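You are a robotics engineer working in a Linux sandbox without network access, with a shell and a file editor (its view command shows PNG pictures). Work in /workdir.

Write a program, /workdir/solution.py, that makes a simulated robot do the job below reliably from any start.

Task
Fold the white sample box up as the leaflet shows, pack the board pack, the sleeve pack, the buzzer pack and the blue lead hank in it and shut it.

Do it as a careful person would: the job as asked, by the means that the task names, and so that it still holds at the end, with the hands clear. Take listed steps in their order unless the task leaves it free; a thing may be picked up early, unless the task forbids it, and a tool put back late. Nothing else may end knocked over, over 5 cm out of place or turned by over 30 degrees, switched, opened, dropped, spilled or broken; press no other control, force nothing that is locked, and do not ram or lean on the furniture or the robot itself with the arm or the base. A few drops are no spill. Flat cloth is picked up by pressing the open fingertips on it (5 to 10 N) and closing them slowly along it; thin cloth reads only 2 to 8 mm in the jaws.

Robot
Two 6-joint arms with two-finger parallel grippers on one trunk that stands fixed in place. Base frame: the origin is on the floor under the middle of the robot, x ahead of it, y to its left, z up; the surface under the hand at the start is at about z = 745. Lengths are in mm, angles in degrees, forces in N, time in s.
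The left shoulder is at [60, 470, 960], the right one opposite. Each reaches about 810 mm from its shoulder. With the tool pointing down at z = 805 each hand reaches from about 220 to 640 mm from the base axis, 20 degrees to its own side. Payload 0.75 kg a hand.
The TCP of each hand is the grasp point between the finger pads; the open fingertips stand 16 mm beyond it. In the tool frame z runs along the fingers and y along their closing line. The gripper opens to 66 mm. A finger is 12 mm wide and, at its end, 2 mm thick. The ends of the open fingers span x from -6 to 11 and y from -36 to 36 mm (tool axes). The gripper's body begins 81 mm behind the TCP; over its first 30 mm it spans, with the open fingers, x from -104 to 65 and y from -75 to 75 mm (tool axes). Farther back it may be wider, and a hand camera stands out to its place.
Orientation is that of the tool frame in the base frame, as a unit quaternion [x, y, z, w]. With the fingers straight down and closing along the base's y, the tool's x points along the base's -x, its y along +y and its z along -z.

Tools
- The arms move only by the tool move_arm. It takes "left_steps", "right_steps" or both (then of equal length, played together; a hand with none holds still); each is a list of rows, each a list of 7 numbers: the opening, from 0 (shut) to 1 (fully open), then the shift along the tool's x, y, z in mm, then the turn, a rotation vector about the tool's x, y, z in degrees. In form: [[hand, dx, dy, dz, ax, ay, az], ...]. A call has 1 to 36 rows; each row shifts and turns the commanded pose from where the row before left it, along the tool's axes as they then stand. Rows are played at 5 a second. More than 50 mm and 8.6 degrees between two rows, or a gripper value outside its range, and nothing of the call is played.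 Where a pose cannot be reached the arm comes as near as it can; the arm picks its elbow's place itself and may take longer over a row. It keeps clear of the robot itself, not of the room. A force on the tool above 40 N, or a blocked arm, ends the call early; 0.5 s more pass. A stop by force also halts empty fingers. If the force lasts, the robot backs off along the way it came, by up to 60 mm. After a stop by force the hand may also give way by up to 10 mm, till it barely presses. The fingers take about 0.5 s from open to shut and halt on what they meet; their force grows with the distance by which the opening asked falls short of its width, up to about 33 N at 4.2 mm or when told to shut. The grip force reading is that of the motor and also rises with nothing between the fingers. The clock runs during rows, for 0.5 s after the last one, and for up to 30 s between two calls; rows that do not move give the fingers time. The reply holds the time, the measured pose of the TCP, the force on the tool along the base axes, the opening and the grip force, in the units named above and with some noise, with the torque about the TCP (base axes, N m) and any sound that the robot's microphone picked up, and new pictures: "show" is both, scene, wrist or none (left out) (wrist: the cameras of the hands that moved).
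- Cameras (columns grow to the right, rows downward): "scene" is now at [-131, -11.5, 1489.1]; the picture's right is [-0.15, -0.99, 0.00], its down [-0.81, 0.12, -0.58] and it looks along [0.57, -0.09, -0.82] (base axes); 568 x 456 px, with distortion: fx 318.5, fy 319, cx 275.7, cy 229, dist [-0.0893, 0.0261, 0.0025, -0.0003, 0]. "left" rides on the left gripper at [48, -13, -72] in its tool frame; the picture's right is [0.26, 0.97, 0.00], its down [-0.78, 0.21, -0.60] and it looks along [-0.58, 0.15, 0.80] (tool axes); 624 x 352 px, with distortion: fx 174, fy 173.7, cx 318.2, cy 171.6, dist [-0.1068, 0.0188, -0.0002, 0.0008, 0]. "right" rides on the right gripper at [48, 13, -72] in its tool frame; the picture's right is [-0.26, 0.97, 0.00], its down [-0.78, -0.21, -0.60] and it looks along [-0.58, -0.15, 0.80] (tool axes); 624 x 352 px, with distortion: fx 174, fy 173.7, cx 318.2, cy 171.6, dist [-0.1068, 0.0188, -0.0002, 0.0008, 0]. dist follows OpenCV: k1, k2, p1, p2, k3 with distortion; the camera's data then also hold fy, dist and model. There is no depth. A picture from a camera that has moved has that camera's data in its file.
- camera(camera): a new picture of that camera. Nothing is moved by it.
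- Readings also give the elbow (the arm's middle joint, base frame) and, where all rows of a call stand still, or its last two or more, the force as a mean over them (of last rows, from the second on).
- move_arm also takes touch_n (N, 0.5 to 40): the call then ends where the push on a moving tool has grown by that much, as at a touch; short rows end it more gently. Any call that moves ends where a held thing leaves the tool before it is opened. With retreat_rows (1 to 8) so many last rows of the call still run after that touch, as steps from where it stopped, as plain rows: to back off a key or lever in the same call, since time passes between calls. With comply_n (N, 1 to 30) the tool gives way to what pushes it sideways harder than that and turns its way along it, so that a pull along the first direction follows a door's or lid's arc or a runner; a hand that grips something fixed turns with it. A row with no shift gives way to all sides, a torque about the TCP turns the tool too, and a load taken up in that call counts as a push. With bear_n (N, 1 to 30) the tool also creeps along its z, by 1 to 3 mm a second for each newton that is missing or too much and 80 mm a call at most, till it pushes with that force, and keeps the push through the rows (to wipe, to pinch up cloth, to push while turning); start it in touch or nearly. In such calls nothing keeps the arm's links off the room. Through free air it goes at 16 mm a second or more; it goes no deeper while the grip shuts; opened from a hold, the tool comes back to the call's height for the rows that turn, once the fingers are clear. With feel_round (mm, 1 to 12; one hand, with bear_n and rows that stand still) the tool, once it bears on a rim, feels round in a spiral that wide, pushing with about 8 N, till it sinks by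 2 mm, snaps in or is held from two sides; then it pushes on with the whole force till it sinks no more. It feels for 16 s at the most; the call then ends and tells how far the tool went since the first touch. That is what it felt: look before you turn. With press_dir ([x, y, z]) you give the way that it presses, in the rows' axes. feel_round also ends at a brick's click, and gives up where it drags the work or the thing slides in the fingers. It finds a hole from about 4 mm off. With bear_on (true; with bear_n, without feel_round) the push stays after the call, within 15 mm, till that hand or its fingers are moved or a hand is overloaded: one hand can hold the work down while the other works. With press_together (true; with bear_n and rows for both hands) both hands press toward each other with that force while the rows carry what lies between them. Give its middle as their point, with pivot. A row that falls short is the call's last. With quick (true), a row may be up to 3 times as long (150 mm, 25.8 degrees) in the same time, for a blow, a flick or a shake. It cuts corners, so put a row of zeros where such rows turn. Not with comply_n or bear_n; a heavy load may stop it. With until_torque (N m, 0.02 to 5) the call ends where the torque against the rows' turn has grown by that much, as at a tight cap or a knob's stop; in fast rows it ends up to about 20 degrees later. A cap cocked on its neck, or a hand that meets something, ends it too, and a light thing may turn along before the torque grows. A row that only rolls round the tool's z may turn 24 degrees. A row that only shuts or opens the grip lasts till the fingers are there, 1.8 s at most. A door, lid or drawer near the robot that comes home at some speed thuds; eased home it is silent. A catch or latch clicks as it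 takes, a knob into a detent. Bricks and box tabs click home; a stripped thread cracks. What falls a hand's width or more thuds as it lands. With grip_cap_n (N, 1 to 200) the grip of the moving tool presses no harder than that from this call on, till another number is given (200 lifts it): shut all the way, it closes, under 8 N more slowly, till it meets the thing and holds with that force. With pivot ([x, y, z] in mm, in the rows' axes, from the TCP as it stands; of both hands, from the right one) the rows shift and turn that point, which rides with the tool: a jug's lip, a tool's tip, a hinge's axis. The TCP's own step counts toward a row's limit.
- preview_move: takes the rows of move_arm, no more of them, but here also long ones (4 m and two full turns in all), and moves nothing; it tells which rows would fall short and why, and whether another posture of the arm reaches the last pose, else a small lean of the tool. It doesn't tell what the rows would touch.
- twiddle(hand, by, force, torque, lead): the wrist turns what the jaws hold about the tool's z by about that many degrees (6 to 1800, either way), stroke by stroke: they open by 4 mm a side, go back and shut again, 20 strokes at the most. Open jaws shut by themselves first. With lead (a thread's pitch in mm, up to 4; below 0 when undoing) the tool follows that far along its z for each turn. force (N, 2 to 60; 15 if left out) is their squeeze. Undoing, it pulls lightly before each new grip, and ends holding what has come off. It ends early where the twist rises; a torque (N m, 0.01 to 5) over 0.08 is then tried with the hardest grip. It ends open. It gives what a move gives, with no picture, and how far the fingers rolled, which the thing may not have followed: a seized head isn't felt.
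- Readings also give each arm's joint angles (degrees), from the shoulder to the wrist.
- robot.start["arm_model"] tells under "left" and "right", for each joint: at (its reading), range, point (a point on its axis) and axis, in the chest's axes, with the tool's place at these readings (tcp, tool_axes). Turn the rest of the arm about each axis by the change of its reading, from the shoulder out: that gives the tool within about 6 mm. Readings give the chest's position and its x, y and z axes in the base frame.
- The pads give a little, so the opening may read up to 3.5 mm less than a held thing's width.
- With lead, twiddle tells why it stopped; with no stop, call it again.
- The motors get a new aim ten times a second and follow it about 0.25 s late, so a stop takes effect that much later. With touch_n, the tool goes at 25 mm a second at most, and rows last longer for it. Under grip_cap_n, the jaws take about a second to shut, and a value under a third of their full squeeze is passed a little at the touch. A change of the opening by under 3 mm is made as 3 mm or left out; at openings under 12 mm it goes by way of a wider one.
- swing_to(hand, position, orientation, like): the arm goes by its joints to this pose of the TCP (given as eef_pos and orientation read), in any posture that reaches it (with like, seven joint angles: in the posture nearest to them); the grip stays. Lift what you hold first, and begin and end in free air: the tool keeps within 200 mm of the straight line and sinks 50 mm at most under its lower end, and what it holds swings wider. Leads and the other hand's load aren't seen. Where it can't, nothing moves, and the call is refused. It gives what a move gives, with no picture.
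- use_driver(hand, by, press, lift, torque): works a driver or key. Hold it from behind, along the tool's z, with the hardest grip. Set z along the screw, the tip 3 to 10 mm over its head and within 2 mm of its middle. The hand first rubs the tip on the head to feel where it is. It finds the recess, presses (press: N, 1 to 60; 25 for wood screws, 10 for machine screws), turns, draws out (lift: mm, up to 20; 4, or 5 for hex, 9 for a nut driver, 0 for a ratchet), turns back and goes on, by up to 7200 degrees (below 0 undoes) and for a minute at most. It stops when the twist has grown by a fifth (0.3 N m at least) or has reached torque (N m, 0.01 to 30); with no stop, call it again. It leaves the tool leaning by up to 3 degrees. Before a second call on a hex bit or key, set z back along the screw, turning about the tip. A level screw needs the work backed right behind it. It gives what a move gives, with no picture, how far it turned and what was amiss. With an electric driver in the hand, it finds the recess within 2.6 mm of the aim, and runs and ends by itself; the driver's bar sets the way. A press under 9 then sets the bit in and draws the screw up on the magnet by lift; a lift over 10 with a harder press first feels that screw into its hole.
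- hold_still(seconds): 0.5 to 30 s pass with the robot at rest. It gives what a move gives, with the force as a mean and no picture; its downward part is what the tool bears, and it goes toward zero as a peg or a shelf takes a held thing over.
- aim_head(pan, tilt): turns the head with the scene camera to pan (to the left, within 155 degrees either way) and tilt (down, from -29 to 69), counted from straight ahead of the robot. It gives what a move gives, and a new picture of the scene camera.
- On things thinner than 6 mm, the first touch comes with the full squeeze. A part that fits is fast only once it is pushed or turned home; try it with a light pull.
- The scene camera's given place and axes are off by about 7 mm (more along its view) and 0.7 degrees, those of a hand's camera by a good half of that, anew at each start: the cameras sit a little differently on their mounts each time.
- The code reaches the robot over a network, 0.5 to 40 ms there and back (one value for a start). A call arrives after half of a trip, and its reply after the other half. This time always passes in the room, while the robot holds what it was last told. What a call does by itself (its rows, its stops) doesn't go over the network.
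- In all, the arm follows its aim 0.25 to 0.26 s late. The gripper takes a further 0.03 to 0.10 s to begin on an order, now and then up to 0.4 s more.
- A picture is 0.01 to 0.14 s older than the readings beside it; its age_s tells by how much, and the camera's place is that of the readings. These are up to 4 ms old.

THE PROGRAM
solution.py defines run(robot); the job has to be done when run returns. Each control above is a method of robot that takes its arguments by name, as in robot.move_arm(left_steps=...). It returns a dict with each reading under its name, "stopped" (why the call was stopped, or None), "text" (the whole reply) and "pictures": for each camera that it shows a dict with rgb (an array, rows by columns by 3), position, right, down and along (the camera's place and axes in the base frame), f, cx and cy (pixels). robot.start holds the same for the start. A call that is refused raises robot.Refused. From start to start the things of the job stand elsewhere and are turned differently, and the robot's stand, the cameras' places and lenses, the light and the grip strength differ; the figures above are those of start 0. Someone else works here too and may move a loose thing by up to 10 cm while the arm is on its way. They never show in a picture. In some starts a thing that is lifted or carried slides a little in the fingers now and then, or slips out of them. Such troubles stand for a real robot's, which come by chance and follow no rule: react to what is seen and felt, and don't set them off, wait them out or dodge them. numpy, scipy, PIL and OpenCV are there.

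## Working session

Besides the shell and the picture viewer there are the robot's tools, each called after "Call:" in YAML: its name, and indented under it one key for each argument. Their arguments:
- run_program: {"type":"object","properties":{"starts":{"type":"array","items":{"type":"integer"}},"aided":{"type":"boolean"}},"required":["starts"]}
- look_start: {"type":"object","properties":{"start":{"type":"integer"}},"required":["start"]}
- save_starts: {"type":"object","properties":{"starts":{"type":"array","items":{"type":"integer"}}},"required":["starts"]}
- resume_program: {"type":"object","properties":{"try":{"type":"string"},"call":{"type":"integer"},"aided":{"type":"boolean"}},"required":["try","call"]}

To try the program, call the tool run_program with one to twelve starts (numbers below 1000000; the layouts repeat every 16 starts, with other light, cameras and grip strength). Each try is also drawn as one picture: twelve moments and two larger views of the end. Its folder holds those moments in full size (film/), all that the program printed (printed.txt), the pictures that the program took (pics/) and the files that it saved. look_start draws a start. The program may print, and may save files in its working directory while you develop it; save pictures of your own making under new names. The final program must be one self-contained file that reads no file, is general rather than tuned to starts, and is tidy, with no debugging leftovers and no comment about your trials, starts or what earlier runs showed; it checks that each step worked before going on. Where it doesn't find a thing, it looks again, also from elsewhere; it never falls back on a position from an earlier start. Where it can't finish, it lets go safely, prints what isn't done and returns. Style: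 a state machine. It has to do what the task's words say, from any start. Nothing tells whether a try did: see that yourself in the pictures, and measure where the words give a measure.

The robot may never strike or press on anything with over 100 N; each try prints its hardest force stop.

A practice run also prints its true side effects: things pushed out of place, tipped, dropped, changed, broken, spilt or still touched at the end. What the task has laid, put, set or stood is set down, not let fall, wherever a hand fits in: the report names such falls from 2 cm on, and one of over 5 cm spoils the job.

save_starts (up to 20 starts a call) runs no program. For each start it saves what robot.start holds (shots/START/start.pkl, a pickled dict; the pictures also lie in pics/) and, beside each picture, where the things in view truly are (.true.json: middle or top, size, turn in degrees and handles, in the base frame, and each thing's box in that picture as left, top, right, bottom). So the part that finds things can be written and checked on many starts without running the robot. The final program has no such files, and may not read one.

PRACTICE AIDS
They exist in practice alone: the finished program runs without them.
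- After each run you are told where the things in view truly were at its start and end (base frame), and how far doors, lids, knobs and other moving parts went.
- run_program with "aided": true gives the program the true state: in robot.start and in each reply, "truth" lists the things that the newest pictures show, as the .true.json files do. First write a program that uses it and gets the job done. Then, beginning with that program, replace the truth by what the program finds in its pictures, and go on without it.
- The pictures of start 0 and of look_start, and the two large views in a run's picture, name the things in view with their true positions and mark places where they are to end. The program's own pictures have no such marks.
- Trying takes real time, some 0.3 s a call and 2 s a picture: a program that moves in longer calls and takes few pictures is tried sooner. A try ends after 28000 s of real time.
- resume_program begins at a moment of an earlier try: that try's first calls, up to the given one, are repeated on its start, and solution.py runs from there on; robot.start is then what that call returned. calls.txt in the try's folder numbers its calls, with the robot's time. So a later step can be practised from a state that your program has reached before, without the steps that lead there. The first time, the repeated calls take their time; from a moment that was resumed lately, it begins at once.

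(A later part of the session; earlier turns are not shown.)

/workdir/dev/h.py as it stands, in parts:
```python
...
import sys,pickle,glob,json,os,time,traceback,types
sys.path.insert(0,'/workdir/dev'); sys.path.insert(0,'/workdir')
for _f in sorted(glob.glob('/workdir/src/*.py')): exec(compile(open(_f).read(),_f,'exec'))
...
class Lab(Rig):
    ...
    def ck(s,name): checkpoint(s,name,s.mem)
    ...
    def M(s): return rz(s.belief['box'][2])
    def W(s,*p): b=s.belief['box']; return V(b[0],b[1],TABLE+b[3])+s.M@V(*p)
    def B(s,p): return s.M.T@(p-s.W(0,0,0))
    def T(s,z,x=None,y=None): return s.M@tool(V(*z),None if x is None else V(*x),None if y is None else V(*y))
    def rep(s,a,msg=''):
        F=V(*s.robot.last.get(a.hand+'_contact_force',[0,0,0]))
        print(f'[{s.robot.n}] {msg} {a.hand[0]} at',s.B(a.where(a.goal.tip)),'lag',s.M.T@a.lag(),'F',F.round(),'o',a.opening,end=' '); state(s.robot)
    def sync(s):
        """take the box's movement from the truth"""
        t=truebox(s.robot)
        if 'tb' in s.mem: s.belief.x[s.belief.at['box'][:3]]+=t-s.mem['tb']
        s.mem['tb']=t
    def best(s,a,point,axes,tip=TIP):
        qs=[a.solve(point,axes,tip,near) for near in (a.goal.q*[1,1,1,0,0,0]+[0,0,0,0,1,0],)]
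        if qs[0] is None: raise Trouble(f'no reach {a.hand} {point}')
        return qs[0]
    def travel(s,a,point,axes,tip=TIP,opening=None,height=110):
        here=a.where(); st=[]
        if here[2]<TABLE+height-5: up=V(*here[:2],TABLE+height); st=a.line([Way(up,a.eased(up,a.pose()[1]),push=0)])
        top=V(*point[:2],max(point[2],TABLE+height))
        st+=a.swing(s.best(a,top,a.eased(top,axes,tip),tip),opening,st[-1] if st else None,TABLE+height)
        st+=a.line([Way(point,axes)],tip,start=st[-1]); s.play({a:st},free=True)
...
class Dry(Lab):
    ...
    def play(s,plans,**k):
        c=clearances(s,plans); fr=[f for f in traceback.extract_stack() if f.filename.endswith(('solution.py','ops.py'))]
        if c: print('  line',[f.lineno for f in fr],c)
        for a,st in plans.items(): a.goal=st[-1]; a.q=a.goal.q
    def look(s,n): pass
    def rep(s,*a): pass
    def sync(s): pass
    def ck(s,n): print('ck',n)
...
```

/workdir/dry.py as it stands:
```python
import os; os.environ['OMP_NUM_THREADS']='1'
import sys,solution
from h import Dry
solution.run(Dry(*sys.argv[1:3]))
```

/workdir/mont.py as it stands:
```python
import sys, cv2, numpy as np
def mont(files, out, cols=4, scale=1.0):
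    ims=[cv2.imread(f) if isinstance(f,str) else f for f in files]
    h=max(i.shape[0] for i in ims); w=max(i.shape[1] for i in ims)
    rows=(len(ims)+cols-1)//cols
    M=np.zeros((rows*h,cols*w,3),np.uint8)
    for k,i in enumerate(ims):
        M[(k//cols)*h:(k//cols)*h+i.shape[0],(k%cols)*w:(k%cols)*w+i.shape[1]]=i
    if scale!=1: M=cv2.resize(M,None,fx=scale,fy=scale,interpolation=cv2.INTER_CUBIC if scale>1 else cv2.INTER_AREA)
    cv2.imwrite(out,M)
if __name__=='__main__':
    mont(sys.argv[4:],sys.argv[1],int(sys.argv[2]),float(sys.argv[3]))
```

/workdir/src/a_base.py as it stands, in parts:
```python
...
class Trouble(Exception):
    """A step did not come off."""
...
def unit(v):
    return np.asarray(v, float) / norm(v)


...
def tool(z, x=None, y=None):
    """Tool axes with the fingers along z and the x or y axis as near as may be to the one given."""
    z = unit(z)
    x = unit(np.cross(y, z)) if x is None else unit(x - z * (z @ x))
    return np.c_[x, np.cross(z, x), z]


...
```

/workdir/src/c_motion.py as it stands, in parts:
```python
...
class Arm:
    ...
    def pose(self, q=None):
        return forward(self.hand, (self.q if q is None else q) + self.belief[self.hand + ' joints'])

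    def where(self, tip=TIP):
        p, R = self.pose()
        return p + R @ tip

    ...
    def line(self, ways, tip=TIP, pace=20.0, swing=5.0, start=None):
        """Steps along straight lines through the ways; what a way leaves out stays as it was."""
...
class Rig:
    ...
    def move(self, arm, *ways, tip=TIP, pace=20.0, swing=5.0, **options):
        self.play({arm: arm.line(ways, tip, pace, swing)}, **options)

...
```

Call:
resume_program:
  try: "012_start9"
  call: 25
  aided: true

```text
start 9: the program ran to its end; ended at 136 s after 31 calls; force stops 0; side effects: kit box is still touched; picture: runs/018_start9/film.png
truly, at the start (base frame, mm): white sample box middle [397.0, 111.0, 746.0], turned 10.0 degrees; board pack middle [413.0, -224.0, 755.0], turned -66.0 degrees; white sample box inside top [397.0, 112.0, 748.0], turned 10.0 degrees; sleeve pack middle [294.0, -170.0, 754.0], turned -55.0 degrees; buzzer pack middle [607.0, -235.0, 754.0], turned 80.0 degrees; blue lead hank middle [438.0, -137.0, 755.0], turned 149.0 degrees; white sample box left side middle [287.0, 90.0, 746.0], turned to -0.0 degrees (shut 90.0, open 0.0); white sample box left front ear middle [306.0, -13.0, 746.0], turned to -0.0 degrees (shut 90.0, open 0.0); white sample box left back ear middle [268.0, 193.0, 746.0], turned to 0.0 degrees (shut 90.0, open 0.0); white sample box front wall middle [416.0, 8.0, 746.0], turned to -0.0 degrees (shut 90.0, open 0.0); white sample box wall top middle [421.0, -21.0, 746.0], turned to -0.0 degrees (shut 90.0, open 0.0); white sample box inner wall middle [426.0, -49.0, 746.0], turned to -0.0 degrees (shut 90.0, open 0.0); white sample box back wall middle [378.0, 214.0, 746.0], turned to -0.0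 degrees (shut 90.0, open 0.0); white sample box right side middle [507.0, 131.0, 746.0], turned to -0.0 degrees (shut 90.0, open 0.0); white sample box left lid wing middle [260.0, 296.0, 746.0], turned to 0.0 degrees (shut 90.0, open 0.0); white sample box right front ear middle [526.0, 28.0, 746.0], turned to -0.0 degrees (shut 90.0, open 0.0)
truly, at the end (base frame, mm): white sample box middle [392.0, 110.0, 746.0], turned 11.0 degrees; board pack middle [413.0, -224.0, 755.0], turned -66.0 degrees; white sample box inside top [392.0, 112.0, 748.0], turned 11.0 degrees; sleeve pack middle [294.0, -170.0, 754.0], turned -55.0 degrees; buzzer pack middle [607.0, -235.0, 754.0], turned 80.0 degrees; blue lead hank middle [438.0, -137.0, 755.0], turned 149.0 degrees; white sample box front wall middle [412.0, 7.0, 747.0], turned to 0.1 degrees (shut 90.0, open 0.0); white sample box right side middle [492.0, 129.0, 767.0], turned to 54.7 degrees (shut 90.0, open 0.0); white sample box left side middle [282.0, 89.0, 747.0], turned to 0.0 degrees (shut 90.0, open 0.0); white sample box wall top middle [417.0, -21.0, 747.0], turned to 0.0 degrees (shut 90.0, open 0.0); white sample box back wall middle [373.0, 213.0, 746.0], turned to 0.0 degrees (shut 90.0, open 0.0); white sample box left front ear middle [302.0, -14.0, 747.0], turned to 0.1 degrees (shut 90.0, open 0.0); white sample box right back ear middle [472.0, 231.0, 767.0], turned to 0.1 degrees (shut 90.0, open 0.0); white sample box inner wall middle [422.0, -49.0, 747.0], turned to 0.0 degrees (shut 90.0, open 0.0); white sample box right front ear middle [511.0, 26.0, 767.0], turned to 0.0 degrees (shut 90.0, open 0.0); white sample box left back ear middle [263.0, 192.0, 747.0], turned to 0.1 degrees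 (shut 90.0, open 0.0)
truly, parts that move: white sample box left side turns from 90 (shut) to 0 (open) degrees: -0 at the start, -0 to -0 on the way, 0 at the end; white sample box left front ear turns from 90 (shut) to 0 (open) degrees: -0 at the start, -0 to 0.1 on the way, 0.1 at the end; white sample box left back ear turns from 90 (shut) to 0 (open) degrees: 0 at the start, 0 to 0.1 on the way, 0.1 at the end; white sample box front wall turns from 90 (shut) to 0 (open) degrees: -0 at the start, -0 to 0.1 on the way, 0.1 at the end; white sample box wall top turns from 90 (shut) to 0 (open) degrees: -0 at the start, -0 to -0 on the way, 0 at the end; white sample box inner wall turns from 90 (shut) to 0 (open) degrees: -0 at the start, -0 to -0 on the way, 0 at the end; white sample box back wall turns from 90 (shut) to 0 (open) degrees: -0 at the start, -0 to 0.1 on the way, 0 at the end; white sample box right side turns from 90 (shut) to 0 (open) degrees: -0 at the start, -0 to 111.6 on the way, 54.7 at the end
resumed /workdir/runs/012_start9/ck.pkl calib
[31] lift r at [-102.6  -28.    25.2] lag [-29.5  13.   -1.2] F [-0. -2. -9.] o 65.9 | box [396.0, 111.0, 746.0] 10.0 0 
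[32] let r at [-144.5  -15.6    3.7] lag [-0.5  0.6 -0.7] F [ -6. -16.   6.] o 65.9 | box [396.0, 111.0, 746.0] 10.0 0 
[33] arc r at [-107.4  -19.    40.1] lag [-12.2   4.   -0.6] F [ -6. -10.  -2.] o 65.9 | box [396.0, 111.0, 746.0] 10.0 0 
[34] mid r at [-86.6 -21.1  36.2] lag [-13.4   6.1  -2.2] F [-12. -18.   2.] o 65.9 | box [396.0, 111.0, 746.0] 10.0 0 
[35] over r at [-68.6 -20.6  35.2] lag [-13.4   5.6  -1.2] F [-4. -7.  3.] o 65.9 | box [396.0, 111.0, 746.0] 10.0 0 
[36] back r at [-110.2  -15.7   32.3] lag [0.2 0.7 1.7] F [11. 22. -6.] o 65.9 | box [396.0, 111.0, 746.0] 10.0 0 
[37] 5 s r at [-110.2  -15.7   32.3] lag [0.2 0.7 1.7] F [ 8. 16. -5.] o 65.9 | box [396.0, 111.0, 746.0] 10.0 0 
[38] over r at [-65.1 -21.8  35.9] lag [-12.9   6.8  -1.9] F [-12. -20.   2.] o 65.9 | box [396.0, 111.0, 746.0] 10.0 0 
[39] back r at [-108.9  -14.7   31.9] lag [-1.1 -0.3  2.1] F [ 9. 18. -8.] o 65.9 | box [396.0, 111.0, 746.0] 10.0 0 
[40] 5 s r at [-108.9  -14.7   31.9] lag [-1.1 -0.3  2.1] F [ 6. 13. -6.] o 65.9 | box [396.0, 111.0, 746.0] 10.0 0 
[41] over r at [-58.7 -21.3  35.9] lag [-14.3   6.3  -1.9] F [-13. -20.   2.] o 65.9 | box [396.0, 111.0, 746.0] 10.0 0 
[42] back r at [-109.5  -15.2   32.5] lag [-0.5  0.2  1.5] F [10. 20. -6.] o 65.9 | box [396.0, 111.0, 746.0] 10.0 0 
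== checkpoint side1: call 44 t=108.1
[49] lift l at [125.8  11.1  28.4] lag [ 6.2 -1.1 -4.4] F [24. -2. -3.] o 65.9 | box [393.0, 112.0, 746.0] 11.0 0 rs=34.9
[50] let l at [143.6  11.1   2.3] lag [ 1.4 -1.1  0.7] F [ 1. -1.  5.] o 65.9 | box [393.0, 111.0, 746.0] 11.0 0 rs=11.4
[51] arc l at [116.    9.5  42.4] lag [ 3.6  0.5 -3. ] F [22. -8. -4.] o 65.9 | box [393.0, 110.0, 746.0] 11.0 0 rs=52.6
[52] mid l at [94.7  8.3 36.4] lag [ 5.3  1.7 -2.4] F [18. -8. -4.] o 65.9 | box [392.0, 110.0, 746.0] 11.0 0 rs=75.0
[53] over l at [69.9  7.8 36.1] lag [ 5.7  2.2 -2.1] F [18. -9. -3.] o 65.9 | box [392.0, 110.0, 746.0] 11.0 0 rs=111.6
[54] back l at [109.2  10.6  33.2] lag [ 0.8 -0.6  0.8] F [-15.   8.   2.] o 65.9 | box [392.0, 110.0, 746.0] 11.0 0 rs=57.8
[55]  l at [114.7  10.7  90.2] lag [-0.5 -1.6 -0.2] F [-0. -0. -7.] o 65.9 | box [392.0, 110.0, 746.0] 11.0 0 rs=54.7
== checkpoint side2: call 56 t=135.6
```

```bash
cd /workdir; cat > solution.py <<'E'
import sys; sys.path.insert(0,'/workdir/dev')
from ops import *
@guard
def run(S):
    L,R,b=S.left,S.right,S.belief; W=S.W; M=S.M
    P=lambda a,r=38: W(86.5+r*np.cos(rad(a))+3.5*np.sin(rad(a)),15,1.5+r*np.sin(rad(a))-2*np.cos(rad(a)))
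    S.move(L,Way(W(130,15,90),opening=0),Way(W(130,15,30)))
    for th,wait in ((112,0),(112,10),(130,0),(130,0),(150,0),(170,0),(170,10)):
        S.move(L,*[Way(P(a),push=2*M@V(-np.sin(rad(a)),0,np.cos(rad(a)))) for a in np.linspace(70,th,8)],pace=8); S.rep(L,f'to {th}')
        if wait: S.robot.hold_still(seconds=wait); S.rep(L,f'held')
        S.move(L,*[Way(P(a),push=0) for a in np.linspace(th,50,8)],Way(W(130,15,30)),pace=8); S.rep(L,'back')
    S.robot.hold_still(seconds=20); S.rep(L,f'20 s')
    S.look('scene'); S.ck('over')
E
python3 dry.py 018 side2
```

```text
ck over
```

Call:
resume_program:
  try: "018_start9"
  call: 56
  aided: true

```text
start 9: the program ran to its end; ended at 225 s after 20 calls; force stops 0; side effects: kit box is still touched; picture: runs/019_start9/film.png
truly, at the start (base frame, mm): white sample box middle [397.0, 111.0, 746.0], turned 10.0 degrees; board pack middle [413.0, -224.0, 755.0], turned -66.0 degrees; white sample box inside top [397.0, 112.0, 748.0], turned 10.0 degrees; sleeve pack middle [294.0, -170.0, 754.0], turned -55.0 degrees; buzzer pack middle [607.0, -235.0, 754.0], turned 80.0 degrees; blue lead hank middle [438.0, -137.0, 755.0], turned 149.0 degrees; white sample box left side middle [287.0, 90.0, 746.0], turned to -0.0 degrees (shut 90.0, open 0.0); white sample box left front ear middle [306.0, -13.0, 746.0], turned to -0.0 degrees (shut 90.0, open 0.0); white sample box left back ear middle [268.0, 193.0, 746.0], turned to 0.0 degrees (shut 90.0, open 0.0); white sample box front wall middle [416.0, 8.0, 746.0], turned to -0.0 degrees (shut 90.0, open 0.0); white sample box wall top middle [421.0, -21.0, 746.0], turned to -0.0 degrees (shut 90.0, open 0.0); white sample box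 inner wall middle [426.0, -49.0, 746.0], turned to -0.0 degrees (shut 90.0, open 0.0); white sample box back wall middle [378.0, 214.0, 746.0], turned to -0.0 degrees (shut 90.0, open 0.0); white sample box right side middle [507.0, 131.0, 746.0], turned to -0.0 degrees (shut 90.0, open 0.0); white sample box left lid wing middle [260.0, 296.0, 746.0], turned to 0.0 degrees (shut 90.0, open 0.0); white sample box right front ear middle [526.0, 28.0, 746.0], turned to -0.0 degrees (shut 90.0, open 0.0)
truly, at the end (base frame, mm): white sample box middle [391.0, 109.0, 746.0], turned 11.0 degrees; board pack middle [413.0, -224.0, 755.0], turned -66.0 degrees; white sample box inside top [391.0, 111.0, 748.0], turned 11.0 degrees; sleeve pack middle [294.0, -170.0, 754.0], turned -55.0 degrees; buzzer pack middle [607.0, -235.0, 754.0], turned 80.0 degrees; blue lead hank middle [438.0, -137.0, 755.0], turned 149.0 degrees; white sample box right side middle [475.0, 125.0, 772.0], turned to 93.1 degrees (shut 90.0, open 0.0); white sample box front wall middle [411.0, 7.0, 747.0], turned to 0.0 degrees (shut 90.0, open 0.0); white sample box right back ear middle [473.0, 226.0, 773.0], turned to -34.7 degrees (shut 90.0, open 0.0); white sample box left side middle [281.0, 89.0, 747.0], turned to 0.0 degrees (shut 90.0, open 0.0); white sample box wall top middle [416.0, -22.0, 747.0], turned to 0.0 degrees (shut 90.0, open 0.0); white sample box right front ear middle [510.0, 30.0, 773.0], turned to -34.7 degrees (shut 90.0, open 0.0); white sample box back wall middle [372.0, 212.0, 747.0], turned to 0.1 degrees (shut 90.0, open 0.0); white sample box left front ear middle [301.0, -15.0, 747.0], turned to 0.1 degrees (shut 90.0, open 0.0); white sample box inner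 wall middle [422.0, -50.0, 747.0], turned to 0.0 degrees (shut 90.0, open 0.0); white sample box left back ear middle [262.0, 191.0, 747.0], turned to 0.1 degrees (shut 90.0, open 0.0)
truly, parts that move: white sample box left side turns from 90 (shut) to 0 (open) degrees: -0 at the start, -0 to -0 on the way, 0 at the end; white sample box left front ear turns from 90 (shut) to 0 (open) degrees: -0 at the start, -0 to 0.1 on the way, 0.1 at the end; white sample box left back ear turns from 90 (shut) to 0 (open) degrees: 0 at the start, 0 to 0.1 on the way, 0.1 at the end; white sample box front wall turns from 90 (shut) to 0 (open) degrees: -0 at the start, -0 to 0.1 on the way, 0 at the end; white sample box wall top turns from 90 (shut) to 0 (open) degrees: -0 at the start, -0 to -0 on the way, 0 at the end; white sample box inner wall turns from 90 (shut) to 0 (open) degrees: -0 at the start, -0 to -0 on the way, 0 at the end; white sample box back wall turns from 90 (shut) to 0 (open) degrees: -0 at the start, -0 to 0.1 on the way, 0.1 at the end; white sample box right side turns from 90 (shut) to 0 (open) degrees: -0 at the start, -0 to 157.6 on the way, 93.1 at the end
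resumed /workdir/runs/018_start9/ck.pkl side2
[58] to 112 l at [74.1 15.3 37.1] lag [ 1.4 -0.3  0.4] F [20. -8.  0.] o 0.0 | box [392.0, 110.0, 746.0] 11.0 0 rs=112.8
[59] back l at [129.2  15.   28.9] lag [0.8 0.  1.1] F [-18.   9.   2.] o 0.0 | box [392.0, 110.0, 746.0] 11.0 0 rs=58.0
[60] to 112 l at [73.4 15.1 36.8] lag [ 2.1 -0.1  0.7] F [19. -9. -1.] o 0.0 | box [392.0, 110.0, 746.0] 11.0 0 rs=113.1
[61] held l at [73.4 15.1 36.8] lag [ 2.1 -0.1  0.7] F [11. -4. -1.] o 0.0 | box [392.0, 110.0, 746.0] 11.0 0 rs=113.3
[62] back l at [129.1  15.8  29. ] lag [ 0.9 -0.8  1. ] F [-19.   8.   4.] o 0.0 | box [392.0, 110.0, 746.0] 11.0 0 rs=66.4
[63] to 130 l at [63.9 15.3 32. ] lag [ 0.8 -0.3 -0.1] F [18. -8.  0.] o 0.0 | box [392.0, 110.0, 746.0] 11.0 0 rs=129.0
[64] back l at [128.2  15.   29.3] lag [ 1.8 -0.   0.7] F [-18.   9.   3.] o 0.0 | box [392.0, 110.0, 746.0] 11.0 0 rs=69.9
[65] to 130 l at [62.5 14.9 31.6] lag [2.3 0.1 0.3] F [19. -8. -6.] o 0.0 | box [392.0, 110.0, 746.0] 11.0 0 rs=130.5
[66] back l at [128.5  15.2  28.7] lag [ 1.5 -0.2  1.3] F [-18.   9.   3.] o 0.0 | box [392.0, 110.0, 746.0] 11.0 0 rs=71.7
[67] to 150 l at [58. 14. 27.] lag [-2.6  1.  -4.7] F [12. -2. 13.] o 0.0 | box [392.0, 110.0, 746.0] 11.0 0 rs=139.7 rfe=-7.7 rbe=-7.7
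[68] back l at [128.8  16.   28.3] lag [ 1.2 -1.   1.7] F [-18.   8.   3.] o 0.0 | box [392.0, 110.0, 746.0] 11.0 0 rs=76.1 rfe=-0.9 rbe=-0.8
[69] to 170 l at [57.4 12.7 22.7] lag [ -7.7   2.3 -12.6] F [12. -0. 19.] o 0.0 | box [392.0, 110.0, 746.0] 11.0 0 rs=144.7 rfe=-20.5 rbe=-20.4
[70] back l at [128.6  14.7  29.6] lag [1.4 0.3 0.4] F [-18.   8.   2.] o 0.0 | box [392.0, 110.0, 746.0] 11.0 0 rs=80.4 rfe=-8.2 rbe=-8.2
[71] to 170 l at [56.8 12.5 21.5] lag [ -7.1   2.5 -11.4] F [10. -1. 20.] o 0.0 | box [392.0, 110.0, 746.0] 11.0 0 rs=146.7 rfe=-26.6 rbe=-26.6
[72] held l at [56.8 12.5 21.5] lag [ -7.1   2.5 -11.4] F [ 5.  0. 10.] o 0.0 | box [392.0, 109.0, 746.0] 11.0 0 rs=157.6 rfe=-67.3 rbe=-67.3
[73] back l at [128.7  14.4  28.8] lag [1.3 0.6 1.2] F [-19.   9.   3.] o 0.0 | box [392.0, 109.0, 746.0] 11.0 0 rs=93.1 rfe=-34.7 rbe=-34.7
[74] 20 s l at [128.7  14.4  28.8] lag [1.3 0.6 1.2] F [-4.  2.  2.] o 0.0 | box [392.0, 109.0, 746.0] 11.0 0 rs=93.1 rfe=-34.7 rbe=-34.7
== checkpoint over: call 76 t=225.2
```

```bash
cd /workdir
cat > dev/ops.py <<'E'
from h import *
def hold(S,a,X,Y,z,y,F=15,opening=40,height=110):
    S.travel(a,S.W(X,Y,14),S.T(z,y=y),opening=opening,height=height)
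    S.move(a,Way(S.W(X,Y,5)),Way(push=V(0,0,-F)),pace=4)
def lift(S,a,h=25):
    p=a.where(); S.move(a,Way(p,push=0),Way(p+EZ*h),pace=10)
def slide(S,a,x,y,yaw,F=8):
    """a presses on the box"""
    b=S.belief['box'].copy(); p,R=a.pose(a.goal.q); p=p+R@TIP; Q=rz(rad(yaw)-b[2]); to=V(x,y,0)+Q@(p-V(b[0],b[1],0))
    S.move(a,Way(push=V(0,0,-F)+.35*F*unit(to-p)),Way(to,Q@R),Way(push=V(0,0,-F)),pace=10,swing=3); S.rep(a,'slid')
    if isinstance(S,Dry): S.belief.x[S.belief.at['box'][:3]]=x,y,rad(yaw)
    S.look('scene'); S.sync()
def duo(S,a,st,o,**k):
    """the other hand counters the level part of the push"""
    g=o.goal; S.play({a:st,o:[g._replace(push=V(*(-.5*s.push[:2]),g.push[2])) for s in st]},**k)
def side(S,s,over=132,al=.25,be=.3,Y=10,wait=20):
    L,R=(S.left,S.right)[::s]; W=S.W; M=S.M
    A=S.T((-s*al,-s*be,-1),y=(-s,0,0)); FT=V(-6,-33,16)
    S.travel(L,W(s*147,Y,12),A,tip=FT,opening=66)
    S.move(L,Way(W(s*146,Y,0)),Way(push=V(0,0,-4)),tip=FT,pace=4); S.rep(L,'down'); z0=S.B(L.where(FT))[2]
    P=lambda a,r=51.5,d=0: W(s*(86.5+r*np.cos(a)+d*np.sin(a)),Y,z0+r*np.sin(a)-d*np.cos(a))
    F=lambda a,N,T: M@V(-s*(N*np.cos(a)+T*np.sin(a)),0,T*np.cos(a)-N*np.sin(a))
    duo(S,L,L.line([Way(W(s*146,Y,z0),push=V(0,0,-1)),Way(P(0)),Way(push=F(0,3,-1)),Way(push=F(0,6,-1))],FT,pace=4),R); S.rep(L,'edge')
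    duo(S,L,L.line([Way(P(a),push=F(a,6,min(1,a*4))) for a in rad(np.arange(2,29,4.3))],FT),R); S.rep(L,'lift')
    duo(S,L,L.line([Way(P(rad(25),56),push=0),Way(W(s*146,Y,14)),Way(W(s*145,Y,z0+3))],FT,pace=6),R); S.rep(L,'let')
    FT=FT-V(0,0,9)
    st=L.line([Way(P(rad(12)))],FT,pace=4)
    st+=L.line([Way(P(a),push=F(a,3*np.cos(a),1)) for a in rad(np.arange(15,51,7))],FT,start=st[-1])
    FT=FT+V(0,0,9)
    st+=L.line([Way(P(rad(70),38,1.5),push=F(rad(70),0,1.5))],FT,pace=5,start=st[-1])
    FT=V(-6,-15,16)
    st+=L.line([Way(P(rad(70),38,1.5),opening=30)],FT,pace=10,start=st[-1])
    st+=L.line([Way(P(a,38,1.5),push=F(a,0,2)) for a in rad(np.linspace(80,over,7))],FT,start=st[-1])
    duo(S,L,st,R); S.rep(L,'over')
    S.robot.hold_still(seconds=wait); S.rep(L,'held')
    duo(S,L,L.line([Way(P(a,38,1.5),push=0) for a in rad(np.linspace(over,68,6))]+[Way(W(s*108,Y,75))],FT),R); S.rep(L,'free')
    S.set(**{'rs' if s>0 else 'ls':80})
def ear(S,s,e,over=147,wait=12):
    L=S.left; W=S.W; name=('l','r')[s>0]+('f','b')[e>0]+'e'
    def ways(flip,angles):
        out=[]
        for a in rad(angles):
            d=S.M@V(-s*np.sin(a),e*np.cos(a),0); out.append(Way(W(86.5*s,75.8*e,28)+d*(32 if flip<0 else 43),tool(-EZ,x=flip*d)))
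        return out
    for flip in (-1,1):
        try:
            w=ways(flip,np.linspace(0,over,20)); st=L.line(w,start=L.goal._replace(q=S.best(L,w[0].point,w[0].axes)),swing=8); break
        except Trouble: pass
    else: raise Trouble('no flip')
    S.travel(L,w[0].point,w[0].axes,opening=36,height=75); S.rep(L,f'{name} at {flip}')
    S.move(L,Way(opening=0),Way(),Way()); S.rep(L,'grip')
    S.move(L,*w,swing=8); S.rep(L,'twist')
    S.robot.hold_still(seconds=wait); S.rep(L,'held'); S.set(**{name:85})
    S.move(L,*ways(flip,np.linspace(over,88,9)),Way(opening=20),Way(),Way(),Way(ways(flip,[88])[0].point+EZ*45),swing=8,show='wrist'); S.rep(L,'free')
E
cat > solution.py <<'E'
import sys; sys.path.insert(0,'/workdir/dev')
from ops import *
@guard
def run(S):
    L,R,b=S.left,S.right,S.belief; W=S.W
    S.look('scene')
    S.travel(R,W(-147,-130,110),S.T((.25,.3,-1),y=(1,0,0)))
    hold(S,L,40,-15,(0,-.45,-1),(1,0,0),8,50)
    slide(S,L,405,150,0); S.move(L,Way(push=V(0,0,-15)))
    side(S,-1,Y=-40); S.ck('side1')
    S.travel(R,W(-100,-130,110),S.T((.25,.5,-1),y=(1,0,0)))
    S.move(L,Way(push=V(0,0,-8))); slide(S,L,385,150,0)
    S.travel(L,W(147,90,110),S.T((-.25,-.3,-1),y=(-1,0,0)),tip=V(0,-33,16))
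    hold(S,R,-10,-45,(.15,.75,-1),(1,-.2,0))
    side(S,1,Y=-20); S.ck('side2')
    S.move(R,Way(push=V(0,0,-8))); lift(S,R)
    S.travel(L,W(0,60,110),DOWN)
    hold(S,R,0,-170,(.15,.5,-1),(1,-.3,0),8,60); slide(S,R,385,200,0)
    for s,e in ((1,1),(-1,1),(-1,-1),(1,-1)): ear(S,s,e)
    S.look('scene'); S.sync(); S.ck('ears')
E
python3 dry.py 012 calib
```

```text
  line [10, 19] {'r q5 limit': 13}
  line [10, 20] {'r q5 limit': 12}
  line [10, 23, 15] {'r q5 limit': 12}
  line [10, 25, 15] {'r q5 limit': 13}
  line [10, 34, 15] {'r q5 limit': 14, 'l mount-r rail': 10, 'l rail-r cam': 9}
  line [10, 36, 15] {'l rail-r cam': 9, 'l mount-r rail': 10}
ck side1
  line [14, 4] {'r rail-left front ear': 11}
  line [15, 23, 15] {'r rail-left front ear': 11}
  line [15, 24, 15] {'r rail-left front ear': 11}
  line [15, 25, 15] {'r rail-left front ear': 11}
  line [15, 34, 15] {'r rail-left front ear': 11}
  line [15, 36, 15] {'r rail-left front ear': 11}
ck side2
  line [16] {'r rail-left front ear': 11}
  line [16, 6] {'r rail-left front ear': 11}
  line [19, 50] {'l mount-r rail': 5}
  line [19, 51] {'l mount-r rail': 5}
  line [19, 52] {'l mount-r rail': 5, 'l mount-r body': 4, 'l rail-r rail': 12, 'l mount-r cam': 3}
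  line [19, 52] {'l rail-r cam': 14, 'l cam-r cam': 3}
  line [19, 54] {'l rail-r cam': 11}
ck ears
```

```bash
cd /workdir && ls -la . src dev && cat src/a_base.py
```

```text
.:
total 60
drwxr-xr-x 10 agent agent 4096 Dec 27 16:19 .
drwxr-xr-x 22 root  root  4096 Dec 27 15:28 ..
drwxr-xr-x  2 agent agent 4096 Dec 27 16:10 __pycache__
drwxr-xr-x  3 agent agent 4096 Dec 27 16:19 dev
-rw-r--r--  1 agent agent  117 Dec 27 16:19 dry.py
-rw-r--r--  1 agent agent  628 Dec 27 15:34 mont.py
drwxr-xr-x  2 agent agent 4096 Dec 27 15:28 pics
drwxr-xr-x 22 agent agent 4096 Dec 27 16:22 runs
drwxr-xr-x 18 agent agent 4096 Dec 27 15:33 shots
-rw-r--r--  1 agent agent 1180 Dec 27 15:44 show.py
-rw-r--r--  1 agent agent  864 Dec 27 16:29 solution.py
drwxr-xr-x  2 agent agent 4096 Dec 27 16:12 src
drwxr-xr-x  3 agent agent 4096 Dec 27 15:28 start0
drwxr-xr-x  2 agent agent 4096 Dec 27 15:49 v

dev:
total 768
drwxr-xr-x  3 agent agent   4096 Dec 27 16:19 .
drwxr-xr-x 10 agent agent   4096 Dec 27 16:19 ..
drwxr-xr-x  2 agent agent   4096 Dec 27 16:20 __pycache__
-rw-r--r--  1 agent agent   6473 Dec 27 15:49 arm.py
-rw-r--r--  1 agent agent   3573 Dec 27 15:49 calib.py
-rw-r--r--  1 agent agent    466 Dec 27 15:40 cam.py
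-rw-r--r--  1 agent agent   2130 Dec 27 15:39 fit1.py
-rw-r--r--  1 agent agent   1429 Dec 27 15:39 fit2.py
-rw-r--r--  1 agent agent    729 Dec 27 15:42 fit3.py
-rw-r--r--  1 agent agent  11006 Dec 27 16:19 h.py
-rw-r--r--  1 agent agent   1577 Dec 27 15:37 kin.py
-rw-r--r--  1 agent agent 608309 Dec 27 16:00 obs2.pkl
-rw-r--r--  1 agent agent   3378 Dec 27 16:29 ops.py
-rw-r--r--  1 agent agent    895 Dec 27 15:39 plot.py
-rw-r--r--  1 agent agent   1207 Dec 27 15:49 t1.py
-rw-r--r--  1 agent agent   2040 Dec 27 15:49 t2.py
-rw-r--r--  1 agent agent   2160 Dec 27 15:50 t3.py
-rw-r--r--  1 agent agent   1877 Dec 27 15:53 t4.py
-rw-r--r--  1 agent agent    837 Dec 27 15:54 t5.py
-rw-r--r--  1 agent agent   1658 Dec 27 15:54 t6.py
-rw-r--r--  1 agent agent   1935 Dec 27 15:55 t7.py
-rw-r--r--  1 agent agent   1381 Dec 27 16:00 t8.py
-rw-r--r--  1 agent agent   2198 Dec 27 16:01 t9.py
-rw-r--r--  1 agent agent  66082 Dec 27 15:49 views.pkl
-rw-r--r--  1 agent agent    950 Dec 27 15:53 vis.py

src:
total 32
drwxr-xr-x  2 agent agent  4096 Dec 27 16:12 .
drwxr-xr-x 10 agent agent  4096 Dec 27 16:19 ..
-rw-r--r--  1 agent agent  3350 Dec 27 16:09 a_base.py
-rw-r--r--  1 agent agent 11529 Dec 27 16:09 b_model.py
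-rw-r--r--  1 agent agent  8129 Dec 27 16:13 c_motion.py
from collections import namedtuple

import numpy as np
import cv2
from scipy.ndimage import map_coordinates
from scipy.spatial.transform import Rotation

rad, deg, norm = np.radians, np.degrees, np.linalg.norm
TABLE = 745.0


class Trouble(Exception):
    """A step did not come off."""


# ---------------------------------------------------------------- geometry

def V(*a):
    return np.array(a, float)


EX, EY, EZ = np.eye(3)


def unit(v):
    return np.asarray(v, float) / norm(v)


def turn(v):
    """Rotation matrix of a rotation vector."""
    return cv2.Rodrigues(np.asarray(v, float))[0]


def rotvec(R):
    return Rotation.from_matrix(R).as_rotvec()


def ry(a):
    c, s = np.cos(a), np.sin(a)
    return np.array([[c, 0, s], [0, 1, 0], [-s, 0, c]])


def rz(a):
    c, s = np.cos(a), np.sin(a)
    return np.array([[c, -s, 0], [s, c, 0], [0, 0, 1]])


def wrap(a):
    return (a + np.pi) % (2 * np.pi) - np.pi


def tool(z, x=None, y=None):
    """Tool axes with the fingers along z and the x or y axis as near as may be to the one given."""
    z = unit(z)
    x = unit(np.cross(y, z)) if x is None else unit(x - z * (z @ x))
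    return np.c_[x, np.cross(z, x), z]


DOWN = tool(-EZ, x=-EX)

# ---------------------------------------------------------------- arm kinematics

SIDE = {'left': 1, 'right': -1}
UPPER, CRANK, FORE, HAND = np.hypot(300, 60), np.arctan2(60, 300), 300.0, 199.7
LOW = rad([-173, -102, 6, -172, -103, -172])
HIGH = rad([173, 68, 170, 172, 124, 172])


def shoulder(hand):
    return V(60, 470 * SIDE[hand], 960)


def chain(hand, q):
    """TCP, tool axes, and a point and the direction of each joint's axis."""
    s, o = SIDE[hand], shoulder(hand)
    R0 = rz(-s * q[0])
    elbow = o + (R0 @ ry(q[1] + CRANK))[:, 2] * UPPER
    R1 = R0 @ ry(q[1] + q[2])
    wrist = elbow + R1[:, 2] * FORE
    R2 = R1 @ rz(-s * q[3])
    R = R2 @ ry(q[4]) @ rz(-s * q[5])
    points = np.array([o, o, elbow, wrist, wrist, wrist])
    axes = np.array([-s * EZ, R0[:, 1], R0[:, 1], -s * R1[:, 2], R2[:, 1], -s * R[:, 2]])
    return wrist + R[:, 2] * HAND, R, points, axes


def forward(hand, q):
    return chain(hand, q)[:2]


def inverse(hand, p, R, near):
    """The joint angles nearest to `near` for a pose, or None if it is too far off."""
    s = SIDE[hand]
    w = p - R[:, 2] * HAND - shoulder(hand)
    r = np.hypot(w[0], w[1])
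    d = np.hypot(r, w[2])
    if not 50 < d < UPPER + FORE - 0.5:
        return None
    az, slope = np.arctan2(w[1], w[0]), np.arctan2(r, w[2])
    q1 = slope - np.arccos((UPPER ** 2 + d * d - FORE ** 2) / (2 * UPPER * d)) - CRANK
    q2 = slope + np.arccos((FORE ** 2 + d * d - UPPER ** 2) / (2 * FORE * d)) - q1
    M = (rz(az) @ ry(q1 + q2)).T @ R
    q4 = np.arccos(np.clip(M[2, 2], -1, 1))
    q3, q5 = np.arctan2(M[1, 2], M[0, 2]), np.arctan2(M[2, 1], -M[2, 0])
    both = [V(-s * az, q1, q2, wrap(-s * q3 + k * np.pi), (1 - 2 * k) * q4, wrap(-s * q5 + k * np.pi))
            for k in (0, 1)]
    return min(both, key=lambda q: np.abs(q - near).sum())


def read_joints(reply, hand):
    q = rad(np.delete(np.array(reply[hand + '_joint angles'], float), 2))
    R = Rotation.from_quat(reply[hand + '_orientation']).as_matrix()
    finer = inverse(hand, V(*reply[hand + '_eef_pos']), R, q)
    return finer if finer is not None and np.abs(finer - q).max() < rad(0.3) else q
```

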